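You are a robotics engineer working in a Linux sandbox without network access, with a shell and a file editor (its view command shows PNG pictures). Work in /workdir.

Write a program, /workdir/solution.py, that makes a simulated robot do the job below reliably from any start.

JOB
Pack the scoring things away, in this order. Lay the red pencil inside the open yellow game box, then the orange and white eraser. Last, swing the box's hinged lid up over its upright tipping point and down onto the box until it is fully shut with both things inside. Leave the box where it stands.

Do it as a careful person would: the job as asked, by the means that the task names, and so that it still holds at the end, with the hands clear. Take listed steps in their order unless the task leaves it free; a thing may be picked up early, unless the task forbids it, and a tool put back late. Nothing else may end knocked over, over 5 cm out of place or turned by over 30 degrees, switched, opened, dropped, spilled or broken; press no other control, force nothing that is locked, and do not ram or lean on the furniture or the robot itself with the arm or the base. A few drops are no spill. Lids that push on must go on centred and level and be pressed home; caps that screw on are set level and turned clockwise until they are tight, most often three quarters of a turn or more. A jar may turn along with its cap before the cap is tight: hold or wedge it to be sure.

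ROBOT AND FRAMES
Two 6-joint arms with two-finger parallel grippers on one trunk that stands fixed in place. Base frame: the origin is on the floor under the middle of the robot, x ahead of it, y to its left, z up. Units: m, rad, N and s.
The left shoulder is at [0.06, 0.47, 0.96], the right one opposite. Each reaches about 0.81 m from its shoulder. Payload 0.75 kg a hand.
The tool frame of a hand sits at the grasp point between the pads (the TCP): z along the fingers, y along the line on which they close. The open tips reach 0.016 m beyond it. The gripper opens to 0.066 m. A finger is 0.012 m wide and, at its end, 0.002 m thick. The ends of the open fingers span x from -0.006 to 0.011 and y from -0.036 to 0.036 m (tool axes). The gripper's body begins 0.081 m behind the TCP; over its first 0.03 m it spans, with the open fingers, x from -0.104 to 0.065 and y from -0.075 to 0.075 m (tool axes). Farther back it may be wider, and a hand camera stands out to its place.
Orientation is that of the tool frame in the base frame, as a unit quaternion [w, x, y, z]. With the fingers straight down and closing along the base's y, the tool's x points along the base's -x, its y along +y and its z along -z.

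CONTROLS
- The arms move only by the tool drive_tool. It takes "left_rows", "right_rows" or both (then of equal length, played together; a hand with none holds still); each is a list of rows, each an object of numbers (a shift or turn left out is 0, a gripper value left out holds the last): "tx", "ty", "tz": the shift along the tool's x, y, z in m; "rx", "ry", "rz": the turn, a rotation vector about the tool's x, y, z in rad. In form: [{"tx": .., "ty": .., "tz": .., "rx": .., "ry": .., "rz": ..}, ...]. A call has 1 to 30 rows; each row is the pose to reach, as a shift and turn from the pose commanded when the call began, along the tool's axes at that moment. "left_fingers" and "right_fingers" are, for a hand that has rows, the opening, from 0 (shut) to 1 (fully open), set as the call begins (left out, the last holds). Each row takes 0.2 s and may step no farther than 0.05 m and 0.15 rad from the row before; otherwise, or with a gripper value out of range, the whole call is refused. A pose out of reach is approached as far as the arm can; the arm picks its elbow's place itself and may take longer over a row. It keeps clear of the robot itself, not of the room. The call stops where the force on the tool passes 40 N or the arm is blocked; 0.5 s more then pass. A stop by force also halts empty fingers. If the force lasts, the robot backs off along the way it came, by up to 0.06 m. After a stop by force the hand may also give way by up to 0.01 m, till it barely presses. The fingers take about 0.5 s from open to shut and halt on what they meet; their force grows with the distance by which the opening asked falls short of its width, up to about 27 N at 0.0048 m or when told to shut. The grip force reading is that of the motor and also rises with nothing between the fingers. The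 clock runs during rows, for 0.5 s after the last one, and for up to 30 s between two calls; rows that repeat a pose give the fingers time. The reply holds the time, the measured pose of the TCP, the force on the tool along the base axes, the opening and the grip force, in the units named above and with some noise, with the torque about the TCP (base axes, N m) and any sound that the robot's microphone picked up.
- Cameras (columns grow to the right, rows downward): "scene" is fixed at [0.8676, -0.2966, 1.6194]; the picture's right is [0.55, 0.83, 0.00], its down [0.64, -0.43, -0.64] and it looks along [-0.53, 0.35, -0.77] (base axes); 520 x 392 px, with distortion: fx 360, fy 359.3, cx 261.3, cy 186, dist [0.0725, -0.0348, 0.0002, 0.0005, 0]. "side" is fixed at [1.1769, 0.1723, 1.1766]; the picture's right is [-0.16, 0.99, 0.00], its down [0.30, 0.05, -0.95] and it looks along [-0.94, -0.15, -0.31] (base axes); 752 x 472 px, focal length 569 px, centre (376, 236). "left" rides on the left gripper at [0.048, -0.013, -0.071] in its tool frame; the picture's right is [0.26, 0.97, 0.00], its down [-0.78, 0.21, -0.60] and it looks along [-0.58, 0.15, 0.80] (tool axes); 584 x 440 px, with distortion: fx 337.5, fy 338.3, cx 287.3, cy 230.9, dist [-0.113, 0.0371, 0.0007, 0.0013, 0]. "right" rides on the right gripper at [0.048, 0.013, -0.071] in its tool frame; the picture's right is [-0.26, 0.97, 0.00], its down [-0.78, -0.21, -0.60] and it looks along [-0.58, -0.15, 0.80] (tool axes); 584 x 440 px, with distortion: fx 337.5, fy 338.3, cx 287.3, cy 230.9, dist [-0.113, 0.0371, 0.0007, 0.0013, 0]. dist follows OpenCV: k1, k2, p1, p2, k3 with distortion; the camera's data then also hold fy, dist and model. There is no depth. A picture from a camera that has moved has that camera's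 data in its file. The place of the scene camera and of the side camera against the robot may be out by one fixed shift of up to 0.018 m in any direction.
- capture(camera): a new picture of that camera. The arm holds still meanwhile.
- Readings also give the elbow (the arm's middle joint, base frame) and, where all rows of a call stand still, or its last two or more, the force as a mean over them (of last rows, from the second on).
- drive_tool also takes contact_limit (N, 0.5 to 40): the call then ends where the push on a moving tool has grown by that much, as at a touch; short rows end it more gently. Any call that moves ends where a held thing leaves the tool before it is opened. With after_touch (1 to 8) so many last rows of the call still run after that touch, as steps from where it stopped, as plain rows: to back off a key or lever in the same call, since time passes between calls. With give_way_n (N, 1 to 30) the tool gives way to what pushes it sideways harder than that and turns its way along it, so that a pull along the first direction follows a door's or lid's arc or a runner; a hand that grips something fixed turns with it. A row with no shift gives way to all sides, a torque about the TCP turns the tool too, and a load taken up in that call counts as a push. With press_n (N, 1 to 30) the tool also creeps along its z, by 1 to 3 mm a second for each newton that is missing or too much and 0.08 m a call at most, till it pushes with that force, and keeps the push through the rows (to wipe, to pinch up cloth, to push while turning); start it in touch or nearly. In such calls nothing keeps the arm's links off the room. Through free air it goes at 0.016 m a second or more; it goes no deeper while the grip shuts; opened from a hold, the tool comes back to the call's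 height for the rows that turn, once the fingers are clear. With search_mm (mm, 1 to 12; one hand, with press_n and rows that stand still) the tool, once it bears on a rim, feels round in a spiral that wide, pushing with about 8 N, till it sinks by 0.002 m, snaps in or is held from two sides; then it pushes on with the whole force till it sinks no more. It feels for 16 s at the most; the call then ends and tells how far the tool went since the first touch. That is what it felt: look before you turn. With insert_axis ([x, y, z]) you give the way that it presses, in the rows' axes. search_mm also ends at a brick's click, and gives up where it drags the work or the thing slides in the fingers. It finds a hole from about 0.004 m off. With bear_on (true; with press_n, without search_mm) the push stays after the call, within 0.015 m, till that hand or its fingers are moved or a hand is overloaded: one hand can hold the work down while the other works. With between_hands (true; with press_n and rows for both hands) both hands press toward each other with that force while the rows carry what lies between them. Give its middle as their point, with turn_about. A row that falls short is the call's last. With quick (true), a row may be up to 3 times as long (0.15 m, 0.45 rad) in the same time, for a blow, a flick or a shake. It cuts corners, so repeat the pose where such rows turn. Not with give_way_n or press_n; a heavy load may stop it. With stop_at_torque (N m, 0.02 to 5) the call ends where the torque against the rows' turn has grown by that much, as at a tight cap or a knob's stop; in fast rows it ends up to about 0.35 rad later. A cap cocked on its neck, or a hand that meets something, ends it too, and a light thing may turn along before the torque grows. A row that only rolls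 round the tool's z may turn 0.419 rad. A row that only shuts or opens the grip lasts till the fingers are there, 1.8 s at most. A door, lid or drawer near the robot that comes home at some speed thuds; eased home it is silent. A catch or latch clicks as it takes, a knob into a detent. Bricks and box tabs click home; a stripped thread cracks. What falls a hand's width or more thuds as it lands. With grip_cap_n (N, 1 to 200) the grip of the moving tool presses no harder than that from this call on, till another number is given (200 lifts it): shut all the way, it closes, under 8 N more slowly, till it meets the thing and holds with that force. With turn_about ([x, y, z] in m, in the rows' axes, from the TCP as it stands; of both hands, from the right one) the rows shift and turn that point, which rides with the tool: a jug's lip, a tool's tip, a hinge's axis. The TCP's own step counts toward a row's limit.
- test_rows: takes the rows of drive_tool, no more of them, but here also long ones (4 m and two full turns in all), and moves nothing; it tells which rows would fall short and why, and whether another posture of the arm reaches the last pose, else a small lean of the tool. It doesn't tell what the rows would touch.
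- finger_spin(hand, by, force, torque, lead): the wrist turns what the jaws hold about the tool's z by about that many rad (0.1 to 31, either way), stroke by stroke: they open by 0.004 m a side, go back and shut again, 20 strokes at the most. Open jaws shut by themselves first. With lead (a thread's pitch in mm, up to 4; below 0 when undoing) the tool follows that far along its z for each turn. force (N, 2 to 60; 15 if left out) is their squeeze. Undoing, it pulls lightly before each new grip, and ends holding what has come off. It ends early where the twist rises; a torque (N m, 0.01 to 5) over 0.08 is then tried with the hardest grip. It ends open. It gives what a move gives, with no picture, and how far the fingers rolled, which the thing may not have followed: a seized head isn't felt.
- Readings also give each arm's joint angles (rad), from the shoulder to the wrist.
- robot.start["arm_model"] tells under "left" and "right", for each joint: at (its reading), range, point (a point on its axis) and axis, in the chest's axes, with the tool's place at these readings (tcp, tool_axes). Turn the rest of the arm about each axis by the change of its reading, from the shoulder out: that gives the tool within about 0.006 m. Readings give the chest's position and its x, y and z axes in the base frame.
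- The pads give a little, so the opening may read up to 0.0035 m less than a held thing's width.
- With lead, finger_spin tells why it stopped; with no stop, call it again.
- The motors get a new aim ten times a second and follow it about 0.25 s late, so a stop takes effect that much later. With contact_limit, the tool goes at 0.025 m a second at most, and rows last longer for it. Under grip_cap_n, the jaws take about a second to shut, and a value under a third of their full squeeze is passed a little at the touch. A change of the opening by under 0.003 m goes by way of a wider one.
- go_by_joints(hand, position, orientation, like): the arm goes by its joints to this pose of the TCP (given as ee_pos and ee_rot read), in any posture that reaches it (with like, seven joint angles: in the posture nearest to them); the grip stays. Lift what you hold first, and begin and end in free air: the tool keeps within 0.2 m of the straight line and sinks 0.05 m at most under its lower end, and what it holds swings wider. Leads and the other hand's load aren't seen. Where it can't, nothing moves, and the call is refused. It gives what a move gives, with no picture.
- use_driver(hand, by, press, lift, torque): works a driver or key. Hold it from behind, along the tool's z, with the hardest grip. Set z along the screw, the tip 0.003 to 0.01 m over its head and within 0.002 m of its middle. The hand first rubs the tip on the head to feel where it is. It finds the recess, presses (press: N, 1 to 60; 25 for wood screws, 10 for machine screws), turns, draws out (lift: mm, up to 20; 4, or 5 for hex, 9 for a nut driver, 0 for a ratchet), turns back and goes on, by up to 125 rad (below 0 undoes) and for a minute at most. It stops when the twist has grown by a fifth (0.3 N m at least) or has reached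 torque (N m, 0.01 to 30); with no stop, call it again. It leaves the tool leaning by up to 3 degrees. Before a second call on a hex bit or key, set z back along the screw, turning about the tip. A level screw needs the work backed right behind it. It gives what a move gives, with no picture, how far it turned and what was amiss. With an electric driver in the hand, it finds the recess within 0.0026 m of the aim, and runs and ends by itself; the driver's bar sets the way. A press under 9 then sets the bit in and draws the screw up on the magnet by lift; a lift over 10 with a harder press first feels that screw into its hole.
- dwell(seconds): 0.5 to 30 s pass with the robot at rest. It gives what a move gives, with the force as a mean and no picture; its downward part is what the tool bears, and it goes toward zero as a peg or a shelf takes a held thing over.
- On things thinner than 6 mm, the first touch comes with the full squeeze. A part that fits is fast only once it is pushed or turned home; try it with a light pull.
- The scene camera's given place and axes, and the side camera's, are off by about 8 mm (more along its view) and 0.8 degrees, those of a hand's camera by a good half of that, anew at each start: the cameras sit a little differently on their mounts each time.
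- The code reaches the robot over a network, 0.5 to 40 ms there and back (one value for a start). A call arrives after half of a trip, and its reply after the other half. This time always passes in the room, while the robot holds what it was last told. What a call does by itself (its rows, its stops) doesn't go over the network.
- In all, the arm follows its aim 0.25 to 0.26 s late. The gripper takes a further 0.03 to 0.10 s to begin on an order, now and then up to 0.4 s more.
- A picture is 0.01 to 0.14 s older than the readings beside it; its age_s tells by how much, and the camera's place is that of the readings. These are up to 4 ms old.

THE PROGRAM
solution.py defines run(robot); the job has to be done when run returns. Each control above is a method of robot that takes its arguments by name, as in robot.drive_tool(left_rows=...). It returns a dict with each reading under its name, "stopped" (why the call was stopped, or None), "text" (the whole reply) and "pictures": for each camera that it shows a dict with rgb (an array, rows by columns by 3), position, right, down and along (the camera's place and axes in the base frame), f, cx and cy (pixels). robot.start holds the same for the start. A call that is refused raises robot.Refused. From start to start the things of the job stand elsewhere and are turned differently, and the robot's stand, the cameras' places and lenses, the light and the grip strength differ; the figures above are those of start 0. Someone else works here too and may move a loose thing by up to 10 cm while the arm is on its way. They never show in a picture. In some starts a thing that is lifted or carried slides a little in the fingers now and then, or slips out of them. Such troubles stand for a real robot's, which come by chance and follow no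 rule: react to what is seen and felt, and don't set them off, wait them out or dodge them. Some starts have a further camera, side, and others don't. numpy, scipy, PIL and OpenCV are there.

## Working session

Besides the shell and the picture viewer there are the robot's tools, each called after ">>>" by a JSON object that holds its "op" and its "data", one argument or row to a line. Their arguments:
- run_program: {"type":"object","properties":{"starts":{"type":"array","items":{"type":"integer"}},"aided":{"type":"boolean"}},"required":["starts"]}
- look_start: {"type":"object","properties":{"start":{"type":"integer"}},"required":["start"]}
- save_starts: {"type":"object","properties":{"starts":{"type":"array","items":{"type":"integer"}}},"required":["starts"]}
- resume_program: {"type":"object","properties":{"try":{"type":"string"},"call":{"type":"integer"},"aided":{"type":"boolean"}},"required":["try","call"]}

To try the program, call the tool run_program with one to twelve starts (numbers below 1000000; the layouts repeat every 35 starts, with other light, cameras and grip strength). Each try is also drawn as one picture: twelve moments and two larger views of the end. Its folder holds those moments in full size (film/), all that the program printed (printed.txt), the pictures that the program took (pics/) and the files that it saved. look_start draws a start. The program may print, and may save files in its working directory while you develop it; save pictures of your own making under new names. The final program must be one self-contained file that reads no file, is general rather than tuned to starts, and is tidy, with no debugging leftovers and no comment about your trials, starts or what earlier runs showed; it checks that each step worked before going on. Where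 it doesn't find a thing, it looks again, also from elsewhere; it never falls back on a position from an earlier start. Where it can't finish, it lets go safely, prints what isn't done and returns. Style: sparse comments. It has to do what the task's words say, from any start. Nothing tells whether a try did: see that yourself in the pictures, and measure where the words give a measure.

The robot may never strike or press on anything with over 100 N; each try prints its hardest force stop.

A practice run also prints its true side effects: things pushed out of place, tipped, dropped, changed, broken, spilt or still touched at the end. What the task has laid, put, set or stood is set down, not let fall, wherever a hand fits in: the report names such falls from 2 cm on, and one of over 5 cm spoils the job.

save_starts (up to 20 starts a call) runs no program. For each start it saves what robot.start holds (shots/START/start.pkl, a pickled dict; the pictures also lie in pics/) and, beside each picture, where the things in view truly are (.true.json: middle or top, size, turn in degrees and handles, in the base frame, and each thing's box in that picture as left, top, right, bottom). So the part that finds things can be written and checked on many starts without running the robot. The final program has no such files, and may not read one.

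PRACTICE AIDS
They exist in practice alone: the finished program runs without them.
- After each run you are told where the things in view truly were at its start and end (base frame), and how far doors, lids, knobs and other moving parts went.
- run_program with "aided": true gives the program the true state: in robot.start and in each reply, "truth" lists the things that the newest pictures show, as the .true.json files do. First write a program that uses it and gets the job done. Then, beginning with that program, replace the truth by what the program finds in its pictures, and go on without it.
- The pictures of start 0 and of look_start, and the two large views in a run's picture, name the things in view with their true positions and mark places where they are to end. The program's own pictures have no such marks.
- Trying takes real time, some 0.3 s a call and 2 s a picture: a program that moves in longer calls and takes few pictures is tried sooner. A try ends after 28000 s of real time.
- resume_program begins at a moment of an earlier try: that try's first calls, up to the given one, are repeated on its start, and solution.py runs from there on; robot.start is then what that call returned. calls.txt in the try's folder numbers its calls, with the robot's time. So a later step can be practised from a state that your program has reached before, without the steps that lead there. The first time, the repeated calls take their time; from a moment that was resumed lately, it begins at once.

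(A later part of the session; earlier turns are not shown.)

```bash
cd /workdir; cat -n src/g_plan.py
```

```text
     1	
     2	
     3	Room = namedtuple("Room", "spare tips body load")
     4	Grasp = namedtuple("Grasp", "cost pitch opening path grip place", defaults=[None] * 5)
     5	Place = namedtuple("Place", "cost path spot", defaults=[None] * 2)
     6	Route = namedtuple("Route", "cost path")
     7	Swing = namedtuple("Swing", "cost edge flip steps")
     8	JOINT_REACH = np.array([0.5, 0.45, 0.35, 0.16, 0.2, 0.09])
     9	DOWN, NO_LOAD = np.diag([-1.0, 1, -1]), np.zeros((0, 4))
    10	HOVER, CARRY, RELEASE = 0.034, 0.052, 0.01
    11	BITE, PLAY, RIM_GAP = 0.021, 0.009, 0.007
    12	LONG_WAY = 2.2
    13	
    14	
    15	def thing_balls(kind, T):
    16	    length, width, height = kind.size
    17	    r = height / 2
    18	    x, y = combinations(np.linspace(-1, 1, int(length / 0.014)) * (length / 2 - r), np.unique([r - width / 2, width / 2 - r]))
    19	    return np.c_[apply(T, np.c_[x, y, 0 * x + r]), 0 * x + r]
    20	
    21	
    22	def thing_slab(kind, T):
    23	    return slab(T, np.multiply(kind.size, [-0.5, -0.5, 0]), np.multiply(kind.size, [0.5, 0.5, 1]))
    24	
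    25	
    26	def travel(a, b):
    27	    return np.linalg.norm((b - a) * JOINT_REACH, axis=-1)
    28	
    29	
    30	def dense(path, step=0.008):
    31	    return np.concatenate([np.linspace(a, b, int(travel(a, b) / step) + 2) for a, b in zip(path, path[1:])])
    32	
    33	
    34	def cheapest_way(nodes, strain, doubt):
    35	    """Route from the first posture to the second. Links are checked only when needed; doubt favours short ones till then."""
    36	    at = strain(nodes)
    37	    nodes, at = nodes[at < np.inf], at[at < np.inf]
    38	    length = travel(nodes[:, None], nodes)
    39	    cost, tried = length * (1 + doubt * length) * (at[:, None] + at) / 2 + 0.03, np.eye(len(nodes), dtype=bool)
    40	    cost[0, 1] = cost[1, 0] = 0.01
    41	    for left in range(250, -1, -1):
    42	        total, after = dijkstra(cost if left else np.where(tried, cost, np.inf), indices=1, return_predecessors=True)
    43	        if total[0] == np.inf:
    44	            break
    45	        path = [0]
    46	        while path[-1] != 1:
    47	            path.append(after[path[-1]])
    48	        fresh = [(i, j) for i, j in zip(path, path[1:]) if not tried[i, j]]
    49	        fresh = fresh or [(i, j) for i in path for j in path if i < j and not tried[i, j]]
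    50	        if not fresh or not left:
    51	            return Route(total[0], dense(nodes[path]))
    52	        for i, j in fresh:
    53	            cost[i, j] = cost[j, i] = length[i, j] * strain(dense(nodes[[i, j]])).mean() + 0.03
    54	            tried[i, j] = tried[j, i] = True
    55	    return Route(np.inf, None)
    56	
    57	
    58	def levelled(T, like):
    59	    """The nearest poses that differ from the given one only by a level shift and a turn about the vertical."""
    60	    M = T[:, :3, :3] @ like[:3, :3].T
    61	    yaw = np.arctan2(M[:, 1, 0] - M[:, 0, 1], M[:, 0, 0] + M[:, 1, 1])
    62	    return flat(T[:, 0, 3], T[:, 1, 3], yaw, like[2, 3]) @ pose(like[:3, :3], np.zeros(3))
    63	
    64	
    65	def standing(R, spot, opening):
    66	    """Tool poses with the lowest edge of the fingertips resting at a spot."""
    67	    balls = finger_balls(opening)
    68	    tip = R @ np.array([PAD_X, 0, TIP_Z])
    69	    lowest = (R[..., 2, :] @ balls[:, :3].T - balls[:, 3]).min(-1)
    70	    return pose(R, spot - np.concatenate([tip[..., :2], lowest[..., None]], -1))
    71	
    72	
    73	def fork(edge, flip, angle, dip, veer, radius, bite=BITE, carry=0.0, out=0.0):
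    74	    """Pose in the box's frame, and opening, of fingers that lie loosely astride a side edge of the lid.
    75	
    76	    carry 1 puts the edge on the finger inside the lid, -1 on the one outside; out draws the fingers back.
    77	    """
    78	    L = lid_frame(angle)
    79	    radial, normal, inward = L[..., :3, 0], L[..., :3, 2], np.array([0, -edge, 0])
    80	    z = np.stack(np.broadcast_arrays(np.sin(veer) * np.cos(dip), -edge * np.cos(veer) * np.cos(dip), -np.sin(dip)), -1)
    81	    slant = np.arctan2((z * normal).sum(-1), z @ inward)
    82	    opening = (2 * PLAY + BITE * np.abs(np.tan(slant))) / np.cos(slant)
    83	    deep = bite + opening / 2 * np.abs(np.sin(slant))
    84	    across = (bite - BITE / 2) * np.tan(slant) + carry * PLAY
    85	    tips = (L[..., :3, 3] + np.asarray(radius)[..., None] * radial + (deep - BOX_W / 2)[..., None] * inward
    86	            + across[..., None] * normal)
    87	    back = TIP_Z + out * (deep + opening / 2 * np.abs(np.sin(slant)) + 0.02) / (z @ inward)
    88	    return aimed(z, flip * np.cross(radial, z), tips - back[..., None] * z), opening
    89	
    90	
    91	def lowest_angle(dip, veer, radius, bite=BITE):
    92	    """The lid's angle when the finger under it is just clear of the tray's rim."""
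    93	    from_tip = (bite + 0.012 * np.abs(np.sin(veer))) / (np.cos(dip) * np.cos(veer))
    94	    thickness = (0.0024 + 0.37 * from_tip) * np.hypot(1, np.tan(dip) / np.cos(veer))
    95	    return (RIM_GAP + thickness + BOX_H - HINGE_Z) / radius
    96	
    97	
    98	class Planner:
    99	    """Chooses postures and paths for one arm. Costs are infinite for what does not fit."""
   100	
   101	    def __init__(self, world, side):
   102	        self.world, self.side, self.chain = world, side, world.chains[side]
   103	
   104	    def room(self, Q, opening, load=NO_LOAD, margin=0.008, lid=None, grace=0.0):
   105	        """For each posture: the room to spare, the least heights of the fingers (or load) and of the rest, the load's mean height."""
   106	        world = self.world
   107	        T, elbow, wrist = self.chain.links(Q)
   108	        tips, body = np.r_[finger_balls(opening), load], body_balls(self.side, opening)
   109	        limbs, thick = limb_balls(self.chain, elbow, wrist)
   110	        pts = np.concatenate([apply(T, np.r_[tips, body][:, :3]), limbs], -2)
   111	        radii, n = np.r_[tips[:, 3], body[:, 3], thick], len(tips)
   112	        margins = np.r_[np.full(n, margin), 0.005 + 0.07 * np.linalg.norm(body[:, :3], axis=1), 0 * thick + 0.015]
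   113	        margins = margins * (1 - 0.8 * world.daring) - grace * (1 - 0.5 * world.daring)
   114	        solids = lid_slabs(world.box, world.lid if lid is None else lid) + [STAND]
   115	        solids += [thing_slab(kind, T) for kind, T in world.laid.items()]
   116	        d = np.min([wall_distance(pts, world.box)] + [slab_distance(pts, solid) for solid in solids], 0)
   117	        for glass in world.glasses:
   118	            d = np.minimum(d, post_distance(pts, glass, GLASS_R + 0.01 - 0.012 * world.daring, TABLE + GLASS_H + 0.003))
   119	        height = pts[..., 2] - TABLE
   120	        d[:, n:] = np.minimum(d[:, n:], height[:, n:])
   121	        d[:, :-10] = np.minimum(d[:, :-10], post_distance(pts[:, :-10], self.chain.shoulder, 0.07, 1.02))
   122	        own = np.linalg.norm(pts[:, n:-12, None] - limbs[:, None, 1:], axis=-1).min(-1)
   123	        d[:, n:-12] = np.minimum(d[:, n:-12], own - 0.015)
   124	        height -= radii
   125	        return Room((d - radii - margins).min(1), height[:, :n].min(1), height[:, n:].min(1),
   126	                    height[:, n - max(len(load), 1):n].mean(1))
   127	
   128	    def rate(self, T, opening, **options):
   129	        """Joints for tool poses, and a cost for tight room, joints near their ends and a low hand."""
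   130	        Q, slack = self.chain.ik(T)
   131	        cost, ok = np.full(slack.shape, np.inf), slack > 0.08
   132	        if ok.any():
   133	            room = self.room(Q[ok], opening, **options)
   134	            strain = ramp(room.spare, 0.025, 0) ** 2 + ramp(slack[ok], 0.35, 0.08) ** 2 + ramp(room.body, 0.11, 0.02) / 2
   135	            cost[ok] = np.where(room.spare > 0, strain, np.inf)
   136	        return Q, cost
   137	
   138	    def rate_lines(self, T, opening, **options):
   139	        """As rate, for short runs of poses along the last axis."""
   140	        Q, cost = self.rate(T, opening, **options)
   141	        return Q, np.where(np.abs(np.diff(Q, axis=-2)).max((-1, -2)) < 0.45, cost.max(-1), np.inf)
   142	
   143	    def route(self, start, goal, opening, load=NO_LOAD, lid=None):
   144	        """Joint path between two postures: high with an empty hand, low with a load."""
   145	        given, rng = self.room(np.array([start, goal]), opening, load, lid=lid), self.world.rng
   146	        least_spare, least_height = min(0, given.spare.min() - 0.002), min(0.024, given.tips.min() - 0.002)
   147	
   148	        def strain(Q):
   149	            room = self.room(Q, opening, load, lid=lid)
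   150	            height = (np.abs(room.tips - CARRY) + room.load - room.tips) / 0.02 if len(load) else 3 * ramp(room.tips, 0.13, 0.02)
   151	            height += 3 * ramp(room.body, 0.12, 0.04) + 8 * ramp(room.spare, 0.025, -0.005) ** 2
   152	            return np.where((room.spare > least_spare) & (room.tips > least_height), 1 + height, np.inf)
   153	
   154	        ends = self.chain.fk(np.array([start, goal]))
   155	        raised = np.concatenate([shifted(ends, h * UP) for h in (0.03, 0.06, 0.1, 0.15)])
   156	        for spread, doubt in ((0.05, 0), (0.1, 2), (0.16, 8), (0.22, 25)):
   157	            share = np.clip(rng.uniform(-0.3, 1.3, (300, 1)), 0, 1)
   158	            noise = rng.normal(size=(300, 6)) * spread * rng.random((300, 1))
   159	            T = nudged(self.chain.fk(start + share * (goal - start)), noise * [2, 2, 2, 0, 0, 0])
   160	            noise[:, 5] = np.abs(noise[:, 5]) * 2 if spread > 0.1 or not len(load) else noise[:, 5] / 8
   161	            if len(load):
   162	                T[::2] = levelled(T[::2], ends[1])
   163	            Q, slack = self.chain.ik(np.r_[raised, shifted(T, noise[:, 3:])])
   164	            found = cheapest_way(np.r_[[start, goal], Q[slack > 0.08]], strain, doubt)
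   165	            if found.cost < np.inf:
   166	                break
   167	        return found
   168	
   169	    def vantage(self, view, now, targets, weights, reach, eyes):
   170	        """Posture from which the hand's camera sees most of the weighted targets, away from these eyes, and its merit."""
   171	        rng, n, weights = self.world.rng, 3000, weights / weights.sum()
   172	        mount = inv(self.chain.fk(view.joints)) @ view.given
   173	        focus = targets[rng.choice(len(targets), (n, 3), p=weights)].mean(1)
   174	        turn, rise = rng.uniform(0, 2 * np.pi, n), rng.uniform(0.5, 1.5, n)
   175	        ray = np.c_[np.cos(turn) * np.cos(rise), np.sin(turn) * np.cos(rise), -np.sin(rise)]
   176	        cameras = aimed(ray, rng.normal(size=(n, 3)), focus - ray * rng.uniform(*reach, (n, 1)))
   177	        cameras = nudged(cameras, np.array([-0.2, 0, 0, 0, 0, 0]))
   178	        Q, cost = self.rate(cameras @ inv(mount), MAX_GAP, margin=0.03)
   179	        cost += 2 * ramp((cameras @ inv(mount))[:, 2, 3] - TABLE, 0.14, 0.06) + 0.5 * travel(now, Q)
   180	        cost += 2 * ramp((cameras @ inv(mount))[:, 2, 2], -0.5, -0.1)
   181	        cost += sum(2 * ramp(np.linalg.norm(cameras[:, :3, 3] - eye, axis=1), 0.2, 0.05) for eye in eyes)
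   182	        Q, cameras, cost = Q[cost < np.inf], cameras[cost < np.inf], cost[cost < np.inf]
   183	        if not len(Q):
   184	            return None, -np.inf
   185	        merit = sight(self.world, view, targets, cameras) @ weights - 0.15 * cost
   186	        return Q[merit.argmax()], merit.max()
   187	
   188	    def grasps(self, kind, thing, lid=None):
   189	        """Ways to pinch a lying thing, best first; each path runs from the grip up to the hover.
   190	
   191	        Fingers that are set askew turn the thing as they close.
   192	        """
   193	        pitches, rolls, spots, found = np.linspace(-0.87, 0.87, 11), [0, 0.17, -0.17], [0] if kind.orange else [0, 0.025, -0.025], []
   194	        if self.world.daring:
   195	            pitches, rolls = np.linspace(-1.05, 1.05, 13), rolls + [0.3, -0.3]
   196	            spots += [0.015, -0.015] if kind.orange else [0.055, -0.055]
   197	        for askew in (0, 0.3, 0.6, 0.8):
   198	            back, turn, along, pitch, roll, slant = combinations([0, np.pi], np.unique([askew, -askew]), spots, pitches, rolls, [0, 1])
   199	            R = thing[:3, :3] @ axis_rot(2, back + turn) @ axis_rot(0, roll) @ axis_rot(1, pitch) @ DOWN
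   200	            way = np.where(slant[:, None], R[:, :, 2] / R[:, 2:, 2], UP)
   201	            bias = 0.8 * pitch ** 2 + 3 * np.abs(roll) + 14 * np.abs(along) + 0.1 * slant + 2 * askew + 4 * askew ** 2
   202	            for narrow, across in enumerate(kind.openings[:1 + (askew < 0.5)]):
   203	                opening = min((across + 0.016 * np.sin(askew)) / np.cos(askew), MAX_GAP)
   204	                G = standing(R, thing[:3, 3] + along[:, None] * thing[:3, 0], opening)
   205	                T = shifted(G[:, None], way[:, None] * np.linspace(0, HOVER, 4)[:, None])
   206	                Q, cost = self.rate_lines(T, opening, lid=lid)
   207	                cost += bias + 0.4 * narrow
   208	                grips = inv(G) @ pose(thing[:3, :3] @ axis_rot(2, back + turn), thing[:3, 3])
   209	                found += [Grasp(cost[i], pitch[i], opening, Q[i], grips[i]) for i in np.flatnonzero(cost < np.inf)]
   210	        return sorted(found, key=lambda grasp: grasp.cost)
   211	
   212	    def tray_places(self, kind, grip, roll=0.0, lid=None):
   213	        """Spots in the tray for a thing held so and rolled about its length, with the paths up from them and their costs."""
   214	        x, y, yaw = combinations(np.linspace(0.04, 0.24, 9), np.linspace(-0.066, 0.066, 7), np.arange(0, 2 * np.pi, np.pi / 12))
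   215	        spots = self.world.box @ flat(x, y, yaw, FLOOR)
   216	        pts = apply(spots, thing_balls(kind, np.eye(4))[:, :3])
   217	        free = np.min([inside_by(pts, self.world.box).min(1)]
   218	                      + [slab_distance(pts, thing_slab(other, T)).min(1) - 0.006 for other, T in self.world.laid.items()], 0)
   219	        spots, free, opening = spots[free > 0.022], free[free > 0.022], kind.size[1] + RELEASE
   220	        G = standing(spots[:, :3, :3] @ axis_rot(0, roll) @ grip[:3, :3].T, spots[:, :3, 3], opening)
   221	        G[:, :2, 3] += (spots - G @ grip)[:, :2, 3]
   222	        T = shifted(G[:, None], np.linspace(0, CARRY - FLOOR, 3)[:, None] * UP)
   223	        Q, cost = self.rate_lines(T, opening, load=thing_balls(kind, grip), lid=lid)
   224	        return spots, Q, cost + 1.5 * ramp(free, 0.05, 0.02) + 2 * abs(roll)
   225	
   226	    def crowding(self, kind, spots, later):
   227	        """How much harder the thing, at each spot, makes it for this arm to lay a later one."""
   228	        options = [self.tray_places(later, inv(standing(axis_rot(1, pitch) @ DOWN, np.zeros(3), 0)), lid=WIDE_OPEN)
   229	                   for pitch in (0.45, -0.45)]
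   230	        places, cost = options[0][0], np.minimum(options[0][2], options[1][2])
   231	        if cost.min() == np.inf:
   232	            return 0
   233	        pts = apply(places[cost < np.inf], thing_balls(later, np.eye(4))[:, :3])
   234	        extra = cost[cost < np.inf] - cost.min()
   235	        return np.array([extra[slab_distance(pts, thing_slab(kind, T)).min(1) > 0.04].min(initial=2.5) for T in spots])
   236	
   237	    def place(self, kind, grip, now, lid=None, later=None):
   238	        """Where in the tray to lay the held thing, leaving room for a later one; the path runs from there up."""
   239	        best, crowding = Place(np.inf), None
   240	        for roll in np.array([0, 1, -1, 2, -2]) * (0.2 if kind.orange else 0.3):
   241	            if best.cost < 1.2 + 3 * abs(roll):
   242	                break
   243	            spots, Q, cost = self.tray_places(kind, grip, roll, lid)
   244	            if crowding is None:
   245	                crowding = sum(Planner(self.world, side).crowding(kind, spots, later) for side in SIDES if later)
   246	            cost += travel(now, Q[:, -1]) + 0.7 * crowding
   247	            if cost.min(initial=np.inf) < best.cost:
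   248	                best = Place(cost.min(), Q[cost.argmin()], spots[cost.argmin()])
   249	        return best
   250	
   251	    def table_places(self, kind, thing, grip, now):
   252	        """Spots on the table to move the thing to, with the paths up from them and their costs."""
   253	        world, origin, steps = self.world, thing[:3, 3], np.arange(-0.27, 0.28, 0.03)
   254	        x, y, yaw = combinations(origin[0] + steps, origin[1] + steps, np.arange(0, 2 * np.pi, np.pi / 6))
   255	        spots = flat(x, y, yaw, TABLE)
   256	        # However the table's edge runs, a spot lies no nearer to it than the box or the origin does.
   257	        known = np.r_[apply(world.box, [edge[0] for edge in ring(0, BOX_L, BOX_W / 2, 0)]), [origin]]
   258	        inward = axis_rot(2, np.linspace(-0.8, 0.8, 9))[:, :, 0].T
   259	        ok = (spots[:, :3, 3] @ inward > (known @ inward).min(0) - 0.005).all(1)
   260	        pts = apply(spots, thing_balls(kind, np.eye(4))[:, :3])
   261	        ok &= inside_by(pts, world.box).max(1) < -0.025
   262	        spots, clutter = spots[ok], clutter_at(world, pts[ok], thing_slab(kind, thing))
   263	        T = shifted((spots @ inv(grip))[:, None], np.linspace(0, CARRY, 3)[:, None] * UP)
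   264	        Q, cost = self.rate_lines(T, kind.size[1] + RELEASE, load=thing_balls(kind, grip))
   265	        return spots, Q, cost + 9 * clutter + 6 * np.linalg.norm(spots[:, :3, 3] - origin, axis=1) + travel(now, Q[:, -1])
   266	
   267	    def aside(self, kind, thing, grip, now):
   268	        """A spot on the table from where one of the arms can take the thing to the wide open box."""
   269	        spots, Q, cost = self.table_places(kind, thing, grip, now)
   270	        spots, Q, cost = spots[cost < np.inf], Q[cost < np.inf], cost[cost < np.inf]
   271	        planners, best = [Planner(self.world, side) for side in SIDES], Place(np.inf)
   272	        if not len(spots):
   273	            return best
   274	        upright = [standing(spots[:, :3, :3] @ axis_rot(2, back) @ DOWN, spots[:, :3, 3], 0) for back in (0, np.pi)]
   275	        rank = cost + np.min([p.rate(T, kind.openings[0], margin=0.02, lid=WIDE_OPEN)[1] for p in planners for T in upright], 0).clip(0, 3)
   276	        for _ in range(10):
   277	            i = rank.argmin()
   278	            if rank[i] + 1 >= best.cost:
   279	                break
   280	            total = cost[i] + min(p.transfer(kind, spots[i], now, WIDE_OPEN).cost for p in planners)
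   281	            if total < best.cost and self.route(now, Q[i, -1], kind.size[1], thing_balls(kind, grip)).cost < LONG_WAY:
   282	                best = Place(total, Q[i], spots[i])
   283	            rank += 1.5 * (np.linalg.norm(spots[:, :3, 3] - spots[i, :3, 3], axis=1) < 0.05)
   284	            rank[i] = np.inf
   285	        return best
   286	
   287	    def distinct_grasps(self, kind, thing, lid):
   288	        """The best grasp of each pitch, best first."""
   289	        return sorted({g.pitch: g for g in self.grasps(kind, thing, lid)[::-1]}.values(), key=lambda g: g.cost)
   290	
   291	    def transfer(self, kind, thing, now, lid):
   292	        """The best grasp that also lets this arm lay the thing in the tray; its cost counts both."""
   293	        best = Grasp(np.inf)
   294	        for grasp in self.distinct_grasps(kind, thing, lid):
   295	            if grasp.cost < best.cost - 0.6:
   296	                place = self.place(kind, grasp.grip, grasp.path[-1], lid)
   297	                cost = grasp.cost + place.cost + 0.3 * travel(now, grasp.path[-1])
   298	                if cost < best.cost:
   299	                    best = grasp._replace(cost=cost, place=place)
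   300	        if best.place and lid < LEANING:
   301	            load = thing_balls(kind, best.grip)
   302	            if self.route(best.path[-1], best.place.path[-1], kind.size[1], load, lid).cost > LONG_WAY:
   303	                return Grasp(np.inf)
   304	        return best
   305	
   306	    def detour(self, kind, thing):
   307	        """A grasp by which this arm can set the thing aside for a second go."""
   308	        best = Grasp(np.inf)
   309	        for grasp in self.distinct_grasps(kind, thing, None)[:7]:
   310	            if grasp.cost + 4 < best.cost:
   311	                place = self.aside(kind, thing, grasp.grip, grasp.path[-1])
   312	                best = min(best, grasp._replace(cost=grasp.cost + place.cost, place=place), key=lambda g: g.cost)
   313	        return best
   314	
   315	    def swing(self, start, end):
   316	        """The best way to lead the lid between two angles (end 0: down to the rim); steps hold angle, dip, veer, radius."""
   317	        shapes = np.array(combinations(np.radians([20, 28, 36, 44]), np.radians(range(-42, 43, 14)), [0.12, 0.16, 0.2, 0.24]))
   318	        dip, veer, radius = shapes
   319	        near = (np.abs(shapes[:, :, None] - shapes[:, None]) < np.array([0.15, 0.25, 0.045])[:, None, None]).all(0)
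   320	        bias = 0.3 * (dip - 0.6) ** 2 + 0.5 * veer ** 2 + 3 * np.abs(radius - 0.21)
   321	        angles, best = np.linspace(start, end or 0.1, int(abs(start - end) / 0.2) + 2), Swing(np.inf, 0, 0, None)
   322	        for edge, flip in zip(*combinations([1, -1], [1, -1])):
   323	            total, before, trail = None, None, []
   324	            for i, angle in enumerate(angles):
   325	                last = i == len(angles) - 1
   326	                at = lowest_angle(*shapes) + PLAY / radius if last and not end else angle + 0 * dip
   327	                Q, cost = self.rate_fork(edge, flip, at, shapes, i == 0 or last)
   328	                cost += bias + (1.5 * (0.24 - radius) / 0.04 if last and not end else 0)
   329	                if i:
   330	                    step = travel(before[:, None], Q)
   331	                    sums = total[:, None] + np.where(near & (step < 0.16), 60 * step ** 2, np.inf)
   332	                    trail.append(sums.argmin(0))
   333	                    cost += sums.min(0)
   334	                total, before = cost, Q
   335	                if total.min() == np.inf:
   336	                    break
   337	            if total.min() / len(angles) < best.cost:
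   338	                chosen = [total.argmin()]
   339	                for choice in trail[::-1]:
   340	                    chosen.append(choice[chosen[-1]])
   341	                steps = np.c_[angles, shapes.T[chosen[::-1]]]
   342	                steps[-1, 0] = end or lowest_angle(*steps[-1, 1:])
   343	                best = Swing(total.min() / len(angles), edge, flip, steps)
   344	        return best
   345	
   346	    def rate_fork(self, edge, flip, angles, shapes, entry):
   347	        """Rates the fingers astride the lid, wherever it lies between them, and on entry also their way in."""
   348	        poses, openings = fork(edge, flip, angles[:, None], *shapes[:, :, None], out=np.array([0, 0.5, 1] if entry else [0, 0]))
   349	        Q, cost = self.chain.ik(self.world.box @ poses[:, 0])[0], np.full(len(angles), np.inf)
   350	        groups = np.c_[np.ceil(openings[:, 0] / 0.004) * 0.004, np.round(angles / 0.01) * 0.01]
   351	        for opening, angle in np.unique(groups[groups[:, 0] < 0.06], axis=0):
   352	            pick = (groups == [opening, angle]).all(1)
   353	            cost[pick] = self.rate_lines(self.world.box @ poses[pick], opening, margin=0.003, lid=angle)[1]
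   354	        return Q, cost
   355	
   356	    def press(self, now):
   357	        """Path up from a spot near the front of the shut lid, for the closed fingertips."""
   358	        x, y, yaw, pitch = combinations([0.17, 0.22, 0.26], [-0.07, 0, 0.07], np.arange(0, 2 * np.pi, np.pi / 6), np.linspace(-0.6, 0.6, 7))
   359	        G = standing(axis_rot(2, yaw) @ axis_rot(1, pitch) @ DOWN, apply(self.world.box, np.c_[x, y, 0 * x + HINGE_Z]), 0)
   360	        Q, cost = self.rate_lines(shifted(G[:, None], np.linspace(0.012, 0.06, 4)[:, None] * UP), 0, lid=0)
   361	        cost += pitch ** 2 + 8 * (0.26 - x) + 2 * np.abs(y) + 0.5 * travel(now, Q[:, -1])
   362	        return Place(cost.min(), Q[cost.argmin()], G[cost.argmin()])
```

```bash
cd /workdir; cat src/m_arm.py
```

```text
class Setback(Exception):
    """A step did not work; it may be tried again."""


class Arm:
    """Moves one arm along joint paths, aiming ahead of its sag and friction."""

    def __init__(self, robot, readings, world, side):
        self.robot, self.readings, self.world, self.side = robot, readings, world, side
        self.chain, self.plan = world.chains[side], Planner(world, side)
        self.home = np.array([0.3 * SIDES[side], -0.34, 1.585, 0, 1.6, 0])
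        self.way, q = np.zeros(6), self.read_joints()
        self.aim = self.chain.fk(q + 0.45 * self.lead(q))

    def get(self, name):
        return self.readings[f"{self.side}_{name}"]

    def read_pose(self):
        w, x, y, z = self.get("ee_rot")
        return pose(Rotation.from_quat([x, y, z, w]).as_matrix(), self.get("ee_pos"))

    def read_joints(self):
        q = self.chain.from_reading(self.get("joint angles"))
        return self.chain.ik(self.read_pose())[0] if q[4] > 0.1 else q

    def joints(self):
        return self.read_joints() + self.world.offsets(self.side)

    def tool(self):
        return self.chain.fk(self.joints())

    def tip_height(self):
        balls = finger_balls(self.get("opening"))
        return (apply(self.tool(), balls[:, :3])[:, 2] - balls[:, 3]).min()

    def lead(self, q):
        load = self.chain.gravity(q)
        friction = np.array([2.6, 7, 8, 3, 3.6, 3.6]) + np.array([0, 1.65, 0, 0, 0, 0]) * load
        return 1e-3 * (0.9 * friction * self.way - np.array([0, 3.15, 1.9, 11, 3, 0]) * load)

    def send(self, aims, opening=None):
        options = {} if opening is None else {f"{self.side}_fingers": float(min(opening / MAX_GAP, 1))}
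        for batch in (aims[i:i + 30] for i in range(0, len(aims), 30)):
            rows = [dict(zip(("tx", "ty", "tz", "rx", "ry", "rz"), map(float, np.r_[D[:3, 3], rotvec(D[:3, :3])])))
                    for D in inv(self.aim) @ np.array(batch)]
            reply = self.robot.drive_tool(**{f"{self.side}_rows": rows}, **options)
            self.readings.update(reply)
            self.aim = batch[-1]
            if reply["stopped"] or gap(self.aim, self.read_pose())[0] > 0.05:
                self.aim = self.read_pose()
                raise Setback(reply["stopped"] or f"the {self.side} arm fell short")

    def follow(self, path, pace=0.012, opening=None):
        """Runs through postures at so many metres a row (one number, or one for each posture)."""
        Q = np.vstack([self.read_joints(), path - self.world.offsets(self.side)])
        shifts = np.linalg.norm(np.diff(self.chain.fk(Q)[:, :3, 3], axis=0), axis=1)
        rows = np.r_[0, np.cumsum(np.maximum(shifts, np.abs(np.diff(Q, axis=0)).max(1) / 3.5) / pace + 1e-9)]
        speeds = np.r_[1, np.full(int(rows[-1]), 2), 1]
        at = np.cumsum(speeds) / speeds.sum() * rows[-1]
        aims, before = [self.aim], Q[0]
        for q in np.stack([np.interp(at, rows, c) for c in Q.T], 1):
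            turned = np.abs(q - before) > 0.0015
            self.way, before = np.where(turned, np.sign(q - before), self.way), np.where(turned, q, before)
            aim = self.chain.fk(q + self.lead(q))
            parts = int(max(np.divide(gap(aims[-1], aim), [0.048, 0.145]))) + 1
            aims += list(between(aims[-1], aim, np.arange(1, parts + 1) / parts))
        self.send(aims[1:] + aims[-1:], opening)

    def line(self, T, pace=0.012):
        self.follow(self.chain.ik(between(self.tool(), T, np.linspace(0, 1, 6)[1:]))[0], pace)

    def route(self, goal, load=NO_LOAD):
        return self.plan.route(self.joints(), goal, self.get("opening"), load)

    def go(self, goal):
        self.take(self.route(goal).path)

    def take(self, path, load=NO_LOAD):
        if path is None:
            raise Setback(f"the {self.side} arm has no free path")
        room = self.plan.room(path, self.get("opening"), load)
        self.follow(path, 0.014 + 0.026 * ramp(np.minimum(room.spare, room.tips - 0.025), 0.005, 0.07))

    def park(self):
        if travel(self.joints(), self.home) > 0.05:
            self.go(self.home)

    def fingers(self, opening, rows=2):
        self.send([self.aim] * rows, opening)

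    def touch_down(self, floor, press=0.0, relief=8.0):
        """Lowers the hand in short steps until it bears on something, then eases off. Returns the height reached."""
        heights, forces = [], []
        while self.tip_height() > floor - 0.014 and len(heights) < 40:
            self.send([shifted(self.aim, -0.002 * UP)] * 2)
            heights.append(self.read_pose()[2, 3])
            forces.append(self.get("ft_force")[2])
            # The joints' friction alone can stall the hand and read as this much.
            if forces[-1] < 7.5:
                continue
            for n, sunk, rise in ((1, 0.0004, 4.5), (2, 0.0015, 3.5), (3, 0.0015, 3.5), (4, 0.0015, 1.5)):
                if len(heights) > n and heights[-n - 1] - heights[-1] < sunk and forces[-1] - forces[-n - 1] > rise + press:
                    height = self.tip_height()
                    self.ease(min(forces[-n - 2:]) - relief)
                    return height
        raise Setback("the hand met nothing under it")

    def ease(self, force):
        """Aims higher until the force reads no more than this or the hand lifts; friction keeps up the push till then."""
        height = self.read_pose()[2, 3]
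        for _ in range(4):
            excess = self.get("ft_force")[2] - force
            if excess < 2.5 or self.read_pose()[2, 3] > height + 0.0004:
                break
            self.send([shifted(self.aim, np.clip(excess / 3000, 0.002, 0.007) * UP)] * 2)
```

```bash
cd /workdir; cat -n src/n_job.py
```

```text
     1	
     2	
     3	Held = namedtuple("Held", "arm kind grip origin")
     4	
     5	
     6	def attempt(step, *args):
     7	    try:
     8	        step(*args)
     9	    except Setback as trouble:
    10	        print(trouble)
    11	
    12	
    13	class Job:
    14	    def __init__(self, robot):
    15	        self.robot, self.readings = robot, dict(robot.start)
    16	        self.world = World({side: Chain(robot.start, side) for side in SIDES})
    17	        self.arms = {side: Arm(robot, self.readings, self.world, side) for side in SIDES}
    18	        self.views = {name: self.masked(name, pic) for name, pic in robot.start["pictures"].items()}
    19	        self.lenses = dict(self.views)
    20	        self.cells = level_grid(np.array([0.5, 0, TABLE + 0.005]), (0.27, 0.54), 0.045).reshape(-1, 3)
    21	        self.last_seen, self.mirages, self.held = {}, [], None
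    22	
    23	    def masked(self, name, pic):
    24	        view = View(name, pic, self.arms[name].read_joints() if name in SIDES else None)
    25	        for side, arm in self.arms.items():
    26	            (T, elbow, wrist), opening = arm.chain.links(arm.read_joints()), arm.get("opening")
    27	            if side == name:
    28	                view.cover_fingers(inv(T) @ view.given, finger_balls(opening))
    29	            else:
    30	                hand = np.r_[finger_balls(opening), body_balls(side, opening)]
    31	                limbs, thick = limb_balls(arm.chain, elbow, wrist)
    32	                view.cover_balls(np.r_[apply(T, hand[:, :3]), limbs], np.r_[hand[:, 3] + 0.005, thick])
    33	        return view
    34	
    35	    def picture(self, name):
    36	        self.views[name] = self.masked(name, self.robot.capture(camera=name)["pictures"][name])
    37	        return self.views[name]
    38	
    39	    def fixed_pictures(self):
    40	        return [self.picture(name) for name in self.views if name not in SIDES]
    41	
    42	    def use(self, side):
    43	        for other, arm in self.arms.items():
    44	            if other != side:
    45	                arm.park()
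    46	        return self.arms.get(side)
    47	
    48	    def box_marks(self):
    49	        return apply(self.world.box, box_outline(self.world.lid, 3)[0] + 0.006 * UP)
    50	
    51	    def take_in(self, view):
    52	        fit = self.world.observe(view)
    53	        note_glasses(self.world, view)
    54	        note_clutter(self.world, view)
    55	        return fit
    56	
    57	    def survey(self):
    58	        """The fixed cameras' pictures; the box is found anew if they do not show it as it was."""
    59	        views = self.fixed_pictures()
    60	        if not any([self.take_in(view) for view in views]):
    61	            self.world.find_lid(views) or self.world.find_box(views)
    62	        return views
    63	
    64	    def box_moved(self):
    65	        before = self.box_marks()
    66	        self.survey()
    67	        return np.linalg.norm(self.box_marks() - before, axis=1).mean() > 0.015
    68	
    69	    def hemmed_in(self, text):
    70	        self.world.daring = min(self.world.daring + 1 / 3, 1)
    71	        return Setback(text)
    72	
    73	    def look(self, targets, weights, reach, side=None, eyes=()):
    74	        """Takes a hand's picture that shows the targets, and some of the box to tie it to."""
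    75	        marks = self.box_marks()
    76	        targets, weights = np.r_[targets, marks], np.r_[weights / np.sum(weights), np.full(len(marks), 0.4 / len(marks))]
    77	        options = {s: arm.plan.vantage(self.lenses[s], arm.joints(), targets, weights, reach, eyes)
    78	                   for s, arm in self.arms.items() if side in (s, None)}
    79	        side = max(options, key=lambda s: options[s][1] + 0.3 * SIDES[s] * np.average(targets[:, 1], weights=weights))
    80	        if options[side][0] is None:
    81	            raise Setback("there is no place to look from")
    82	        arm = self.use(side)
    83	        arm.go(options[side][0])
    84	        if arm.get("opening") < MAX_GAP - 0.004:
    85	            arm.fingers(MAX_GAP)
    86	        view = self.picture(side)
    87	        self.take_in(view)
    88	        return view
    89	
    90	    def look_at(self, kind, thing, eyes):
    91	        ends = apply(thing, [[x * kind.size[0] / 2, 0, 0.008] for x in np.linspace(-1.2, 1.2, 7)])
    92	        a = np.linspace(0, 2 * np.pi, 10, endpoint=False)
    93	        around = thing[:3, 3] + np.c_[0.13 * np.cos(a), 0.13 * np.sin(a), 0 * a + 0.04]
    94	        return self.look(np.r_[ends, around], np.r_[np.full(7, 1.0), np.full(10, 0.2)], (0.22, 0.36), eyes=eyes)
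    95	
    96	    def look_at_box(self, side=None):
    97	        marks = self.box_marks()
    98	        return self.look(marks, np.ones(len(marks)), (0.3, 0.42), side)
    99	
   100	    def find_box(self):
   101	        for arm in self.arms.values():
   102	            arm.follow(arm.home[None], 0.04)
   103	        if self.world.find_box(self.fixed_pictures()):
   104	            return
   105	        for turn in (0.9, 1.3):
   106	            for side, arm in self.arms.items():
   107	                arm.follow(arm.home[None] - [turn * SIDES[side], 0, 0, 0, 0, 0], 0.04)
   108	                view = self.picture(side)
   109	                arm.follow(arm.home[None], 0.04)
   110	                if self.world.find_box([view] + self.fixed_pictures()):
   111	                    return
   112	        raise Setback("the box is not in sight")
   113	
   114	    def doubts(self, kind, thing):
   115	        return sum(k == kind and gap(T, thing)[0] < 0.04 for k, T in self.mirages)
   116	
   117	    def believed(self, kind, view):
   118	        """The picture's sightings, less trusted out of reach and where a closer look showed nothing."""
   119	        found = []
   120	        for s in sightings(self.world, view, kind):
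   121	            doubt = 0.2 * self.doubts(kind, s.pose)
   122	            far = min(np.linalg.norm(arm.chain.shoulder[:2] - s.pose[:2, 3]) for arm in self.arms.values())
   123	            found.append(s._replace(score=s.score - doubt - ramp(far, 0.72, 0.85) - ramp(s.pose[0, 3], 0.22, 0.18)))
   124	        return sorted((s for s in found if s.score > 0.3), key=lambda s: -s.score)
   125	
   126	    def locate(self, kind):
   127	        """Finds the thing and confirms it from close by; None if it is nowhere in sight."""
   128	        unseen = np.exp(-4 * np.abs(inside_by(self.cells, self.world.box) + 0.08))
   129	        leads = [Sighting(self.last_seen[kind], 0.7, 1)] if kind in self.last_seen else []
   130	        eyes, surveyed = [], False
   131	        for _ in range(9):
   132	            if not leads and not surveyed:
   133	                self.use(None)
   134	                surveyed = True
   135	                for view in self.survey():
   136	                    unseen *= 1 - 0.9 * sight(self.world, view, self.cells, view.T) ** 0.25
   137	                    leads = merged(leads + self.believed(kind, view))
   138	            lead = leads[0] if leads else None
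   139	            view = self.look_at(kind, lead.pose, eyes) if lead else self.look(self.cells, unseen ** 2, (0.28, 0.45))
   140	            eyes.append(view.T[:3, 3])
   141	            unseen *= 1 - 0.9 * sight(self.world, view, self.cells, view.T) ** 0.5
   142	            found = self.believed(kind, view)
   143	            for s in found[:1]:
   144	                expected = lead and gap(s.pose, lead.pose)[0] < 0.05
   145	                if s.seen > 0.7 and s.score > (0.35 if expected else 0.65) and gap(s.pose, view.T)[0] < 0.46:
   146	                    self.last_seen[kind] = s.pose
   147	                    return s.pose
   148	            leads = merged(found + [s._replace(score=min(s.score, 1.2) - 0.45 * (s is lead)) for s in leads])
   149	        return None
   150	
   151	    def depth_in_tray(self, kind, thing):
   152	        ends = apply(thing, [[x * (kind.size[0] / 2 - 0.008), 0, 0] for x in (-1, 1)])
   153	        return inside_by(ends, self.world.box).min()
   154	
   155	    def other_rest(self):
   156	        return PROPPED if self.world.lid > LEANING else WIDE_OPEN
   157	
   158	    def choose(self, kind, thing, swings):
   159	        """The next move's cost, side and grasp; with no grasp, the lid has to be swung to its other rest first."""
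   160	        lid, other, effort = self.world.lid, self.other_rest(), 1.8 * (1 + swings)
   161	        ways = [(0, True, lambda arm: arm.plan.transfer(kind, thing, arm.joints(), lid))]
   162	        if self.depth_in_tray(kind, thing) < 0 or lid < LEANING:
   163	            ways += [(effort, False, lambda arm: arm.plan.transfer(kind, thing, arm.joints(), other))]
   164	        if self.depth_in_tray(kind, thing) < 0:
   165	            ways += [(3, True, lambda arm: arm.plan.detour(kind, thing)),
   166	                     (effort + 6, False, lambda arm: (arm.plan.grasps(kind, thing, other) + [Grasp(np.inf)])[0])]
   167	        best = np.inf, None, None
   168	        for extra, at_once, plan in ways:
   169	            for side, arm in self.arms.items():
   170	                if extra * 1.6 < best[0]:
   171	                    grasp = plan(arm)
   172	                    if grasp.cost + extra < best[0]:
   173	                        best = grasp.cost + extra, side, grasp if at_once else None
   174	        return best
   175	
   176	    def pick(self, arm, kind, thing, grasp):
   177	        """Pinches the thing after a last look from just above it, and lifts it."""
   178	        arm.fingers(grasp.opening, 1)
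   179	        arm.go(grasp.path[-1])
   180	        view = self.picture(arm.side)
   181	        self.take_in(view)
   182	        near = sightings(self.world, view, kind, thing[:3, 3], (0.17, 0.17))
   183	        if not near:
   184	            self.mirages.append((kind, thing))
   185	            # What farther looks keep showing in one place is worth a pinch.
   186	            if self.doubts(kind, thing) < 2:
   187	                raise Setback(f"the {kind.name} is not under the hand")
   188	        self.last_seen[kind] = near[0].pose if near else thing
   189	        D = inv(thing) @ self.last_seen[kind]
   190	        along, across, turn = D[0, 3], D[1, 3], wrap(2 * np.arctan2(D[1, 0], D[0, 0])) / 2
   191	        if abs(along) > 0.035 or abs(across) > 0.022 or abs(turn) > 0.4:
   192	            raise Setback(f"the {kind.name} has moved")
   193	        line = thing @ flat(along if kind.orange else 0, across, turn, 0) @ inv(thing) @ arm.chain.fk(grasp.path)
   194	        (path,), (cost,) = arm.plan.rate_lines(line[None], grasp.opening, grace=0.006)
   195	        if cost == np.inf or arm.plan.room(grasp.place.path, kind.size[1], thing_balls(kind, grasp.grip)).spare.min() < -0.008:
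   196	            raise self.hemmed_in(f"there is too little room for the {kind.name}")
   197	        arm.follow(path[-1:])
   198	        arm.follow(path[:0:-1], 0.008)
   199	        self.settle(arm, thing[2, 3])
   200	        if abs(arm.tool()[2, 1]) > 0.12:
   201	            # The lower tip of rolled fingers rises as they close.
   202	            arm.fingers(kind.size[1] + RELEASE)
   203	            arm.touch_down(thing[2, 3])
   204	        arm.fingers(0, 4)
   205	        if not kind.held[0] < arm.get("opening") < kind.held[1]:
   206	            self.mirages.append((kind, thing))
   207	            arm.fingers(grasp.opening)
   208	            raise Setback(f"the fingers missed the {kind.name}")
   209	        self.held = Held(arm, kind, grasp.grip, Place(0, path, self.last_seen[kind]))
   210	        arm.follow(path[1:], 0.008)
   211	
   212	    def settle(self, arm, floor):
   213	        height = arm.touch_down(floor)
   214	        if abs(height - floor) < 0.007:
   215	            self.world.correct(self.world.tip_slope(arm.side, arm.joints())[2:], np.array([floor - height]), 0.002)
   216	        return height - floor
   217	
   218	    def lay(self, planned):
   219	        """Takes the held thing to the tray, or to the planned spot outside, and sets it down. Returns whether it is the tray."""
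   220	        arm, kind, grip, _ = self.held
   221	        if inside_by(planned.spot[:3, 3], self.world.box) < 0:
   222	            self.carry(planned)
   223	            self.set_down(planned)
   224	            return False
   225	        for _ in range(3):
   226	            place = arm.plan.place(kind, grip, arm.joints(), later=ERASER if kind is PENCIL else None)
   227	            if place.cost == np.inf or (self.world.lid < LEANING and arm.route(place.path[-1], thing_balls(kind, grip)).cost > LONG_WAY):
   228	                place = planned
   229	            if place is None:
   230	                break
   231	            self.carry(place)
   232	            if not self.box_moved():
   233	                self.set_down(place)
   234	                return True
   235	            planned = None
   236	        raise Setback("the box has moved")
   237	
   238	    def check_hold(self):
   239	        arm, kind, grip, _ = self.held
   240	        if arm.get("opening") < kind.held[0]:
   241	            T, self.held = arm.tool() @ grip, None
   242	            self.last_seen[kind] = flat(*T[:2, 3], np.arctan2(T[1, 0], T[0, 0]), ground(self.world, T[:2, 3]))
   243	            raise Setback(f"the {kind.name} slipped out")
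   244	
   245	    def carry(self, place):
   246	        self.check_hold()
   247	        arm, load = self.held.arm, thing_balls(self.held.kind, self.held.grip)
   248	        arm.take(arm.route(place.path[-1], load).path, load)
   249	        self.check_hold()
   250	
   251	    def set_down(self, place):
   252	        arm = self.held.arm
   253	        arm.line(shifted(arm.chain.fk(place.path[0]), 0.013 * UP), 0.01)
   254	        self.check_hold()
   255	        self.last_seen[self.held.kind] = place.spot
   256	        self.release(place.spot[2, 3])
   257	
   258	    def release(self, floor):
   259	        arm = self.held.arm
   260	        arm.touch_down(floor, relief=20)
   261	        self.check_hold()
   262	        self.held, lift = None, abs(arm.tool()[2, 1]) * RELEASE / 2
   263	        arm.send([shifted(arm.aim, lift * UP)] * 3, arm.get("opening") + RELEASE + 0.002)
   264	        self.rise(arm)
   265	
   266	    def rise(self, arm):
   267	        """Lifts the fingers clear of the table, straight up or back along themselves."""
   268	        T, height = arm.tool(), TABLE + HOVER + 0.01 - arm.tip_height()
   269	        if height > 0.005:
   270	            ends = [shifted(T, height * way) for way in (UP, T[:3, 2] / min(T[2, 2], -0.5))]
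   271	            spare = arm.plan.room(arm.chain.ik(np.array(ends))[0], arm.get("opening")).spare
   272	            arm.line(ends[int(spare[1] > spare[0] + 0.003 and spare[0] < 0.01)])
   273	
   274	    def put_back(self):
   275	        self.check_hold()
   276	        self.rise(self.held.arm)
   277	        origin = self.held.origin
   278	        self.carry(origin)
   279	        self.set_down(origin)
   280	
   281	    def put_down_here(self):
   282	        arm = self.held.arm
   283	        arm.line(shifted(arm.tool(), -0.005 * UP), 0.004)
   284	        self.release(ground(self.world, arm.tool()[:3, 3]))
   285	
   286	    def recover(self):
   287	        """Sets down what a hand holds and draws the fingers up."""
   288	        for remedy in (self.put_back, self.put_down_here):
   289	            if self.held:
   290	                attempt(remedy)
   291	        for arm in self.arms.values():
   292	            attempt(self.rise, arm)
   293	
   294	    def pack(self, kind):
   295	        """Lays the thing in the tray and sees it lie there. One that fell in, or lies at a wall, is laid anew if it can be."""
   296	        laid, searches, swings = False, 0, 0
   297	        for left in range(16, -1, -1):
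   298	            try:
   299	                thing = self.locate(kind)
   300	                if thing is None:
   301	                    searches += 1
   302	                    self.mirages.clear()
   303	                    if searches == 3:
   304	                        break
   305	                    self.swing(self.other_rest())
   306	                    continue
   307	                depth = self.depth_in_tray(kind, thing)
   308	                settled = (laid and depth > 0.012) or (left < 4 and depth > 0)
   309	                cost, side, grasp = (np.inf, None, None) if settled else self.choose(kind, thing, swings)
   310	                if cost == np.inf and depth > -0.002:
   311	                    self.world.laid[kind] = thing
   312	                    return
   313	                if cost == np.inf:
   314	                    raise self.hemmed_in(f"no hand can get at the {kind.name}")
   315	                if grasp is None:
   316	                    swings += 1
   317	                    self.swing(self.other_rest())
   318	                elif left:
   319	                    self.pick(self.use(side), kind, thing, grasp)
   320	                    laid, swings = False, 0
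   321	                    laid = self.lay(grasp.place)
   322	                    self.world.daring = 0.0
   323	            except Setback as trouble:
   324	                print(f"{kind.name}: {trouble}")
   325	                self.recover()
   326	                if self.held:
   327	                    break
   328	        raise Setback(f"the {kind.name} is not in the box")
   329	
   330	    def best_swing(self, end):
   331	        plans = {side: arm.plan.swing(min(self.world.lid, WIDE_OPEN), end) for side, arm in self.arms.items()}
   332	        side = min(plans, key=lambda s: plans[s].cost)
   333	        return side, plans[side]
   334	
   335	    def swing(self, end):
   336	        """Leads the lid to an angle (0: down to the rim) with the open fingers astride its side edge."""
   337	        side, plan = self.best_swing(end)
   338	        if plan.cost < np.inf:
   339	            hand = apply(self.world.box @ fork(plan.edge, plan.flip, *plan.steps[[0, -1]].T)[0], [[0, 0, 0], [0, 0, -0.1], [0, 0, -0.2]])
   340	            under = np.c_[hand.reshape(-1, 3)[:, :2], np.full(6, TABLE + 0.05)]
   341	            targets = np.r_[under, self.box_marks()]
   342	            self.look(targets, np.r_[np.full(6, 4), np.ones(len(targets) - 6)], (0.35, 0.5), side)
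   343	            side, plan = self.best_swing(end)
   344	        if plan.cost == np.inf:
   345	            raise self.hemmed_in("no hand can lead the lid")
   346	        arm, steps = self.use(side), plan.steps
   347	
   348	        def at(step, **options):
   349	            T, opening = fork(plan.edge, plan.flip, *np.transpose(step), **options)
   350	            return arm.chain.ik(self.world.box @ T)[0], np.max(opening)
   351	
   352	        arm.fingers(at(steps[0])[1] + 0.012, 1)
   353	        arm.go(at(steps[0], out=np.array(1.0))[0])
   354	        if not self.take_in(self.picture(side)) and self.box_moved():
   355	            raise Setback("the box has moved")
   356	        steps[0, 0] = self.world.lid
   357	        arm.follow(at(steps[0], out=np.ones(1))[0])
   358	        arm.follow(at(steps[0], out=np.linspace(1, 0, 6))[0], 0.01)
   359	        carry = 1 if not end else -1 if end == PROPPED else 0
   360	        for i in range(0, len(steps) - 1, 3):
   361	            s = np.linspace(i, min(i + 3, len(steps) - 1), 10)
   362	            piece = np.stack([np.interp(s, range(len(steps)), c) for c in steps.T], 1)
   363	            path, opening = at(piece, carry=carry * ramp(s, len(steps) - 3, len(steps) - 1))
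   364	            arm.follow(path, 0.016, opening)
   365	            self.world.set_box([3], piece[-1, 0], 0.05)
   366	        if end:
   367	            arm.follow(at(steps[-1:])[0], 0.006, at(steps[-1])[1] + 0.008)
   368	            arm.follow(at(steps[-1], out=np.linspace(0, 1, 6))[0], 0.01)
   369	        else:
   370	            bite = np.r_[np.linspace(BITE, 0, 5), 0, 0]
   371	            last = np.c_[lowest_angle(*steps[-1, 1:], bite), np.tile(steps[-1, 1:], (7, 1))]
   372	            arm.follow(at(last, bite=bite, carry=1, out=np.r_[np.zeros(5), 0.3, 0.6])[0], 0.004)
   373	        self.world.set_box([3], end if end > 1.3 else 0, 0.05)
   374	        self.find_lid()
   375	
   376	    def find_lid(self):
   377	        """Finds the lid's angle with the fixed cameras; where it is not as expected, a hand's picture decides."""
   378	        expected, views = self.world.lid, self.fixed_pictures()
   379	        self.world.loosen(0.003, 0.015)
   380	        if not self.world.find_lid(views) or abs(self.world.lid - expected) > 0.12:
   381	            self.world.find_lid([self.look_at_box()] + views)
   382	
   383	    def shut(self):
   384	        for _ in range(5):
   385	            try:
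   386	                if self.world.lid > 0.25:
   387	                    ends = (0, PROPPED, 0.25, 0.35, 0.5) if self.world.lid > LEANING else (0, 0.25, 0.35, 0.5)
   388	                    self.swing(next((end for end in ends if self.best_swing(end)[1].cost < np.inf), 0))
   389	                elif self.press():
   390	                    return
   391	            except Setback as trouble:
   392	                print(f"lid: {trouble}")
   393	                self.recover()
   394	                attempt(self.find_lid)
   395	        raise Setback("the lid is not shut")
   396	
   397	    def press(self):
   398	        """Presses the lid home. Returns whether it then looks shut."""
   399	        spots = {side: arm.plan.press(arm.joints()) for side, arm in self.arms.items()}
   400	        side = min(spots, key=lambda s: spots[s].cost)
   401	        if spots[side].cost == np.inf:
   402	            raise Setback("no hand reaches the lid")
   403	        arm, path = self.use(side), spots[side].path
   404	        arm.go(path[-1])
   405	        arm.fingers(0, 1)
   406	        arm.follow(path[::-1], 0.008)
   407	        height = arm.touch_down(TABLE + HINGE_Z, 2) - TABLE - HINGE_Z
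   408	        arm.follow(path, 0.015)
   409	        arm.fingers(MAX_GAP, 1)
   410	        self.world.loosen(lid=0.03)
   411	        self.look_at_box(side)
   412	        return height < 0.008 and self.world.lid < 0.03
   413	
   414	
   415	def run(robot):
   416	    job = Job(robot)
   417	    steps = [("finding the box", job.find_box), ("the pencil", lambda: job.pack(PENCIL)),
   418	             ("the eraser", lambda: job.pack(ERASER)), ("the lid", job.shut)]
   419	    try:
   420	        while steps:
   421	            steps[0][1]()
   422	            steps.pop(0)
   423	    except (Setback, robot.Refused) as trouble:
   424	        print(f"Not done: {', '.join(name for name, _ in steps)} ({trouble}).")
   425	    try:
   426	        job.recover()
   427	        job.use(None)
   428	    except (Setback, robot.Refused) as trouble:
   429	        print(f"The hands are not parked ({trouble}).")
```

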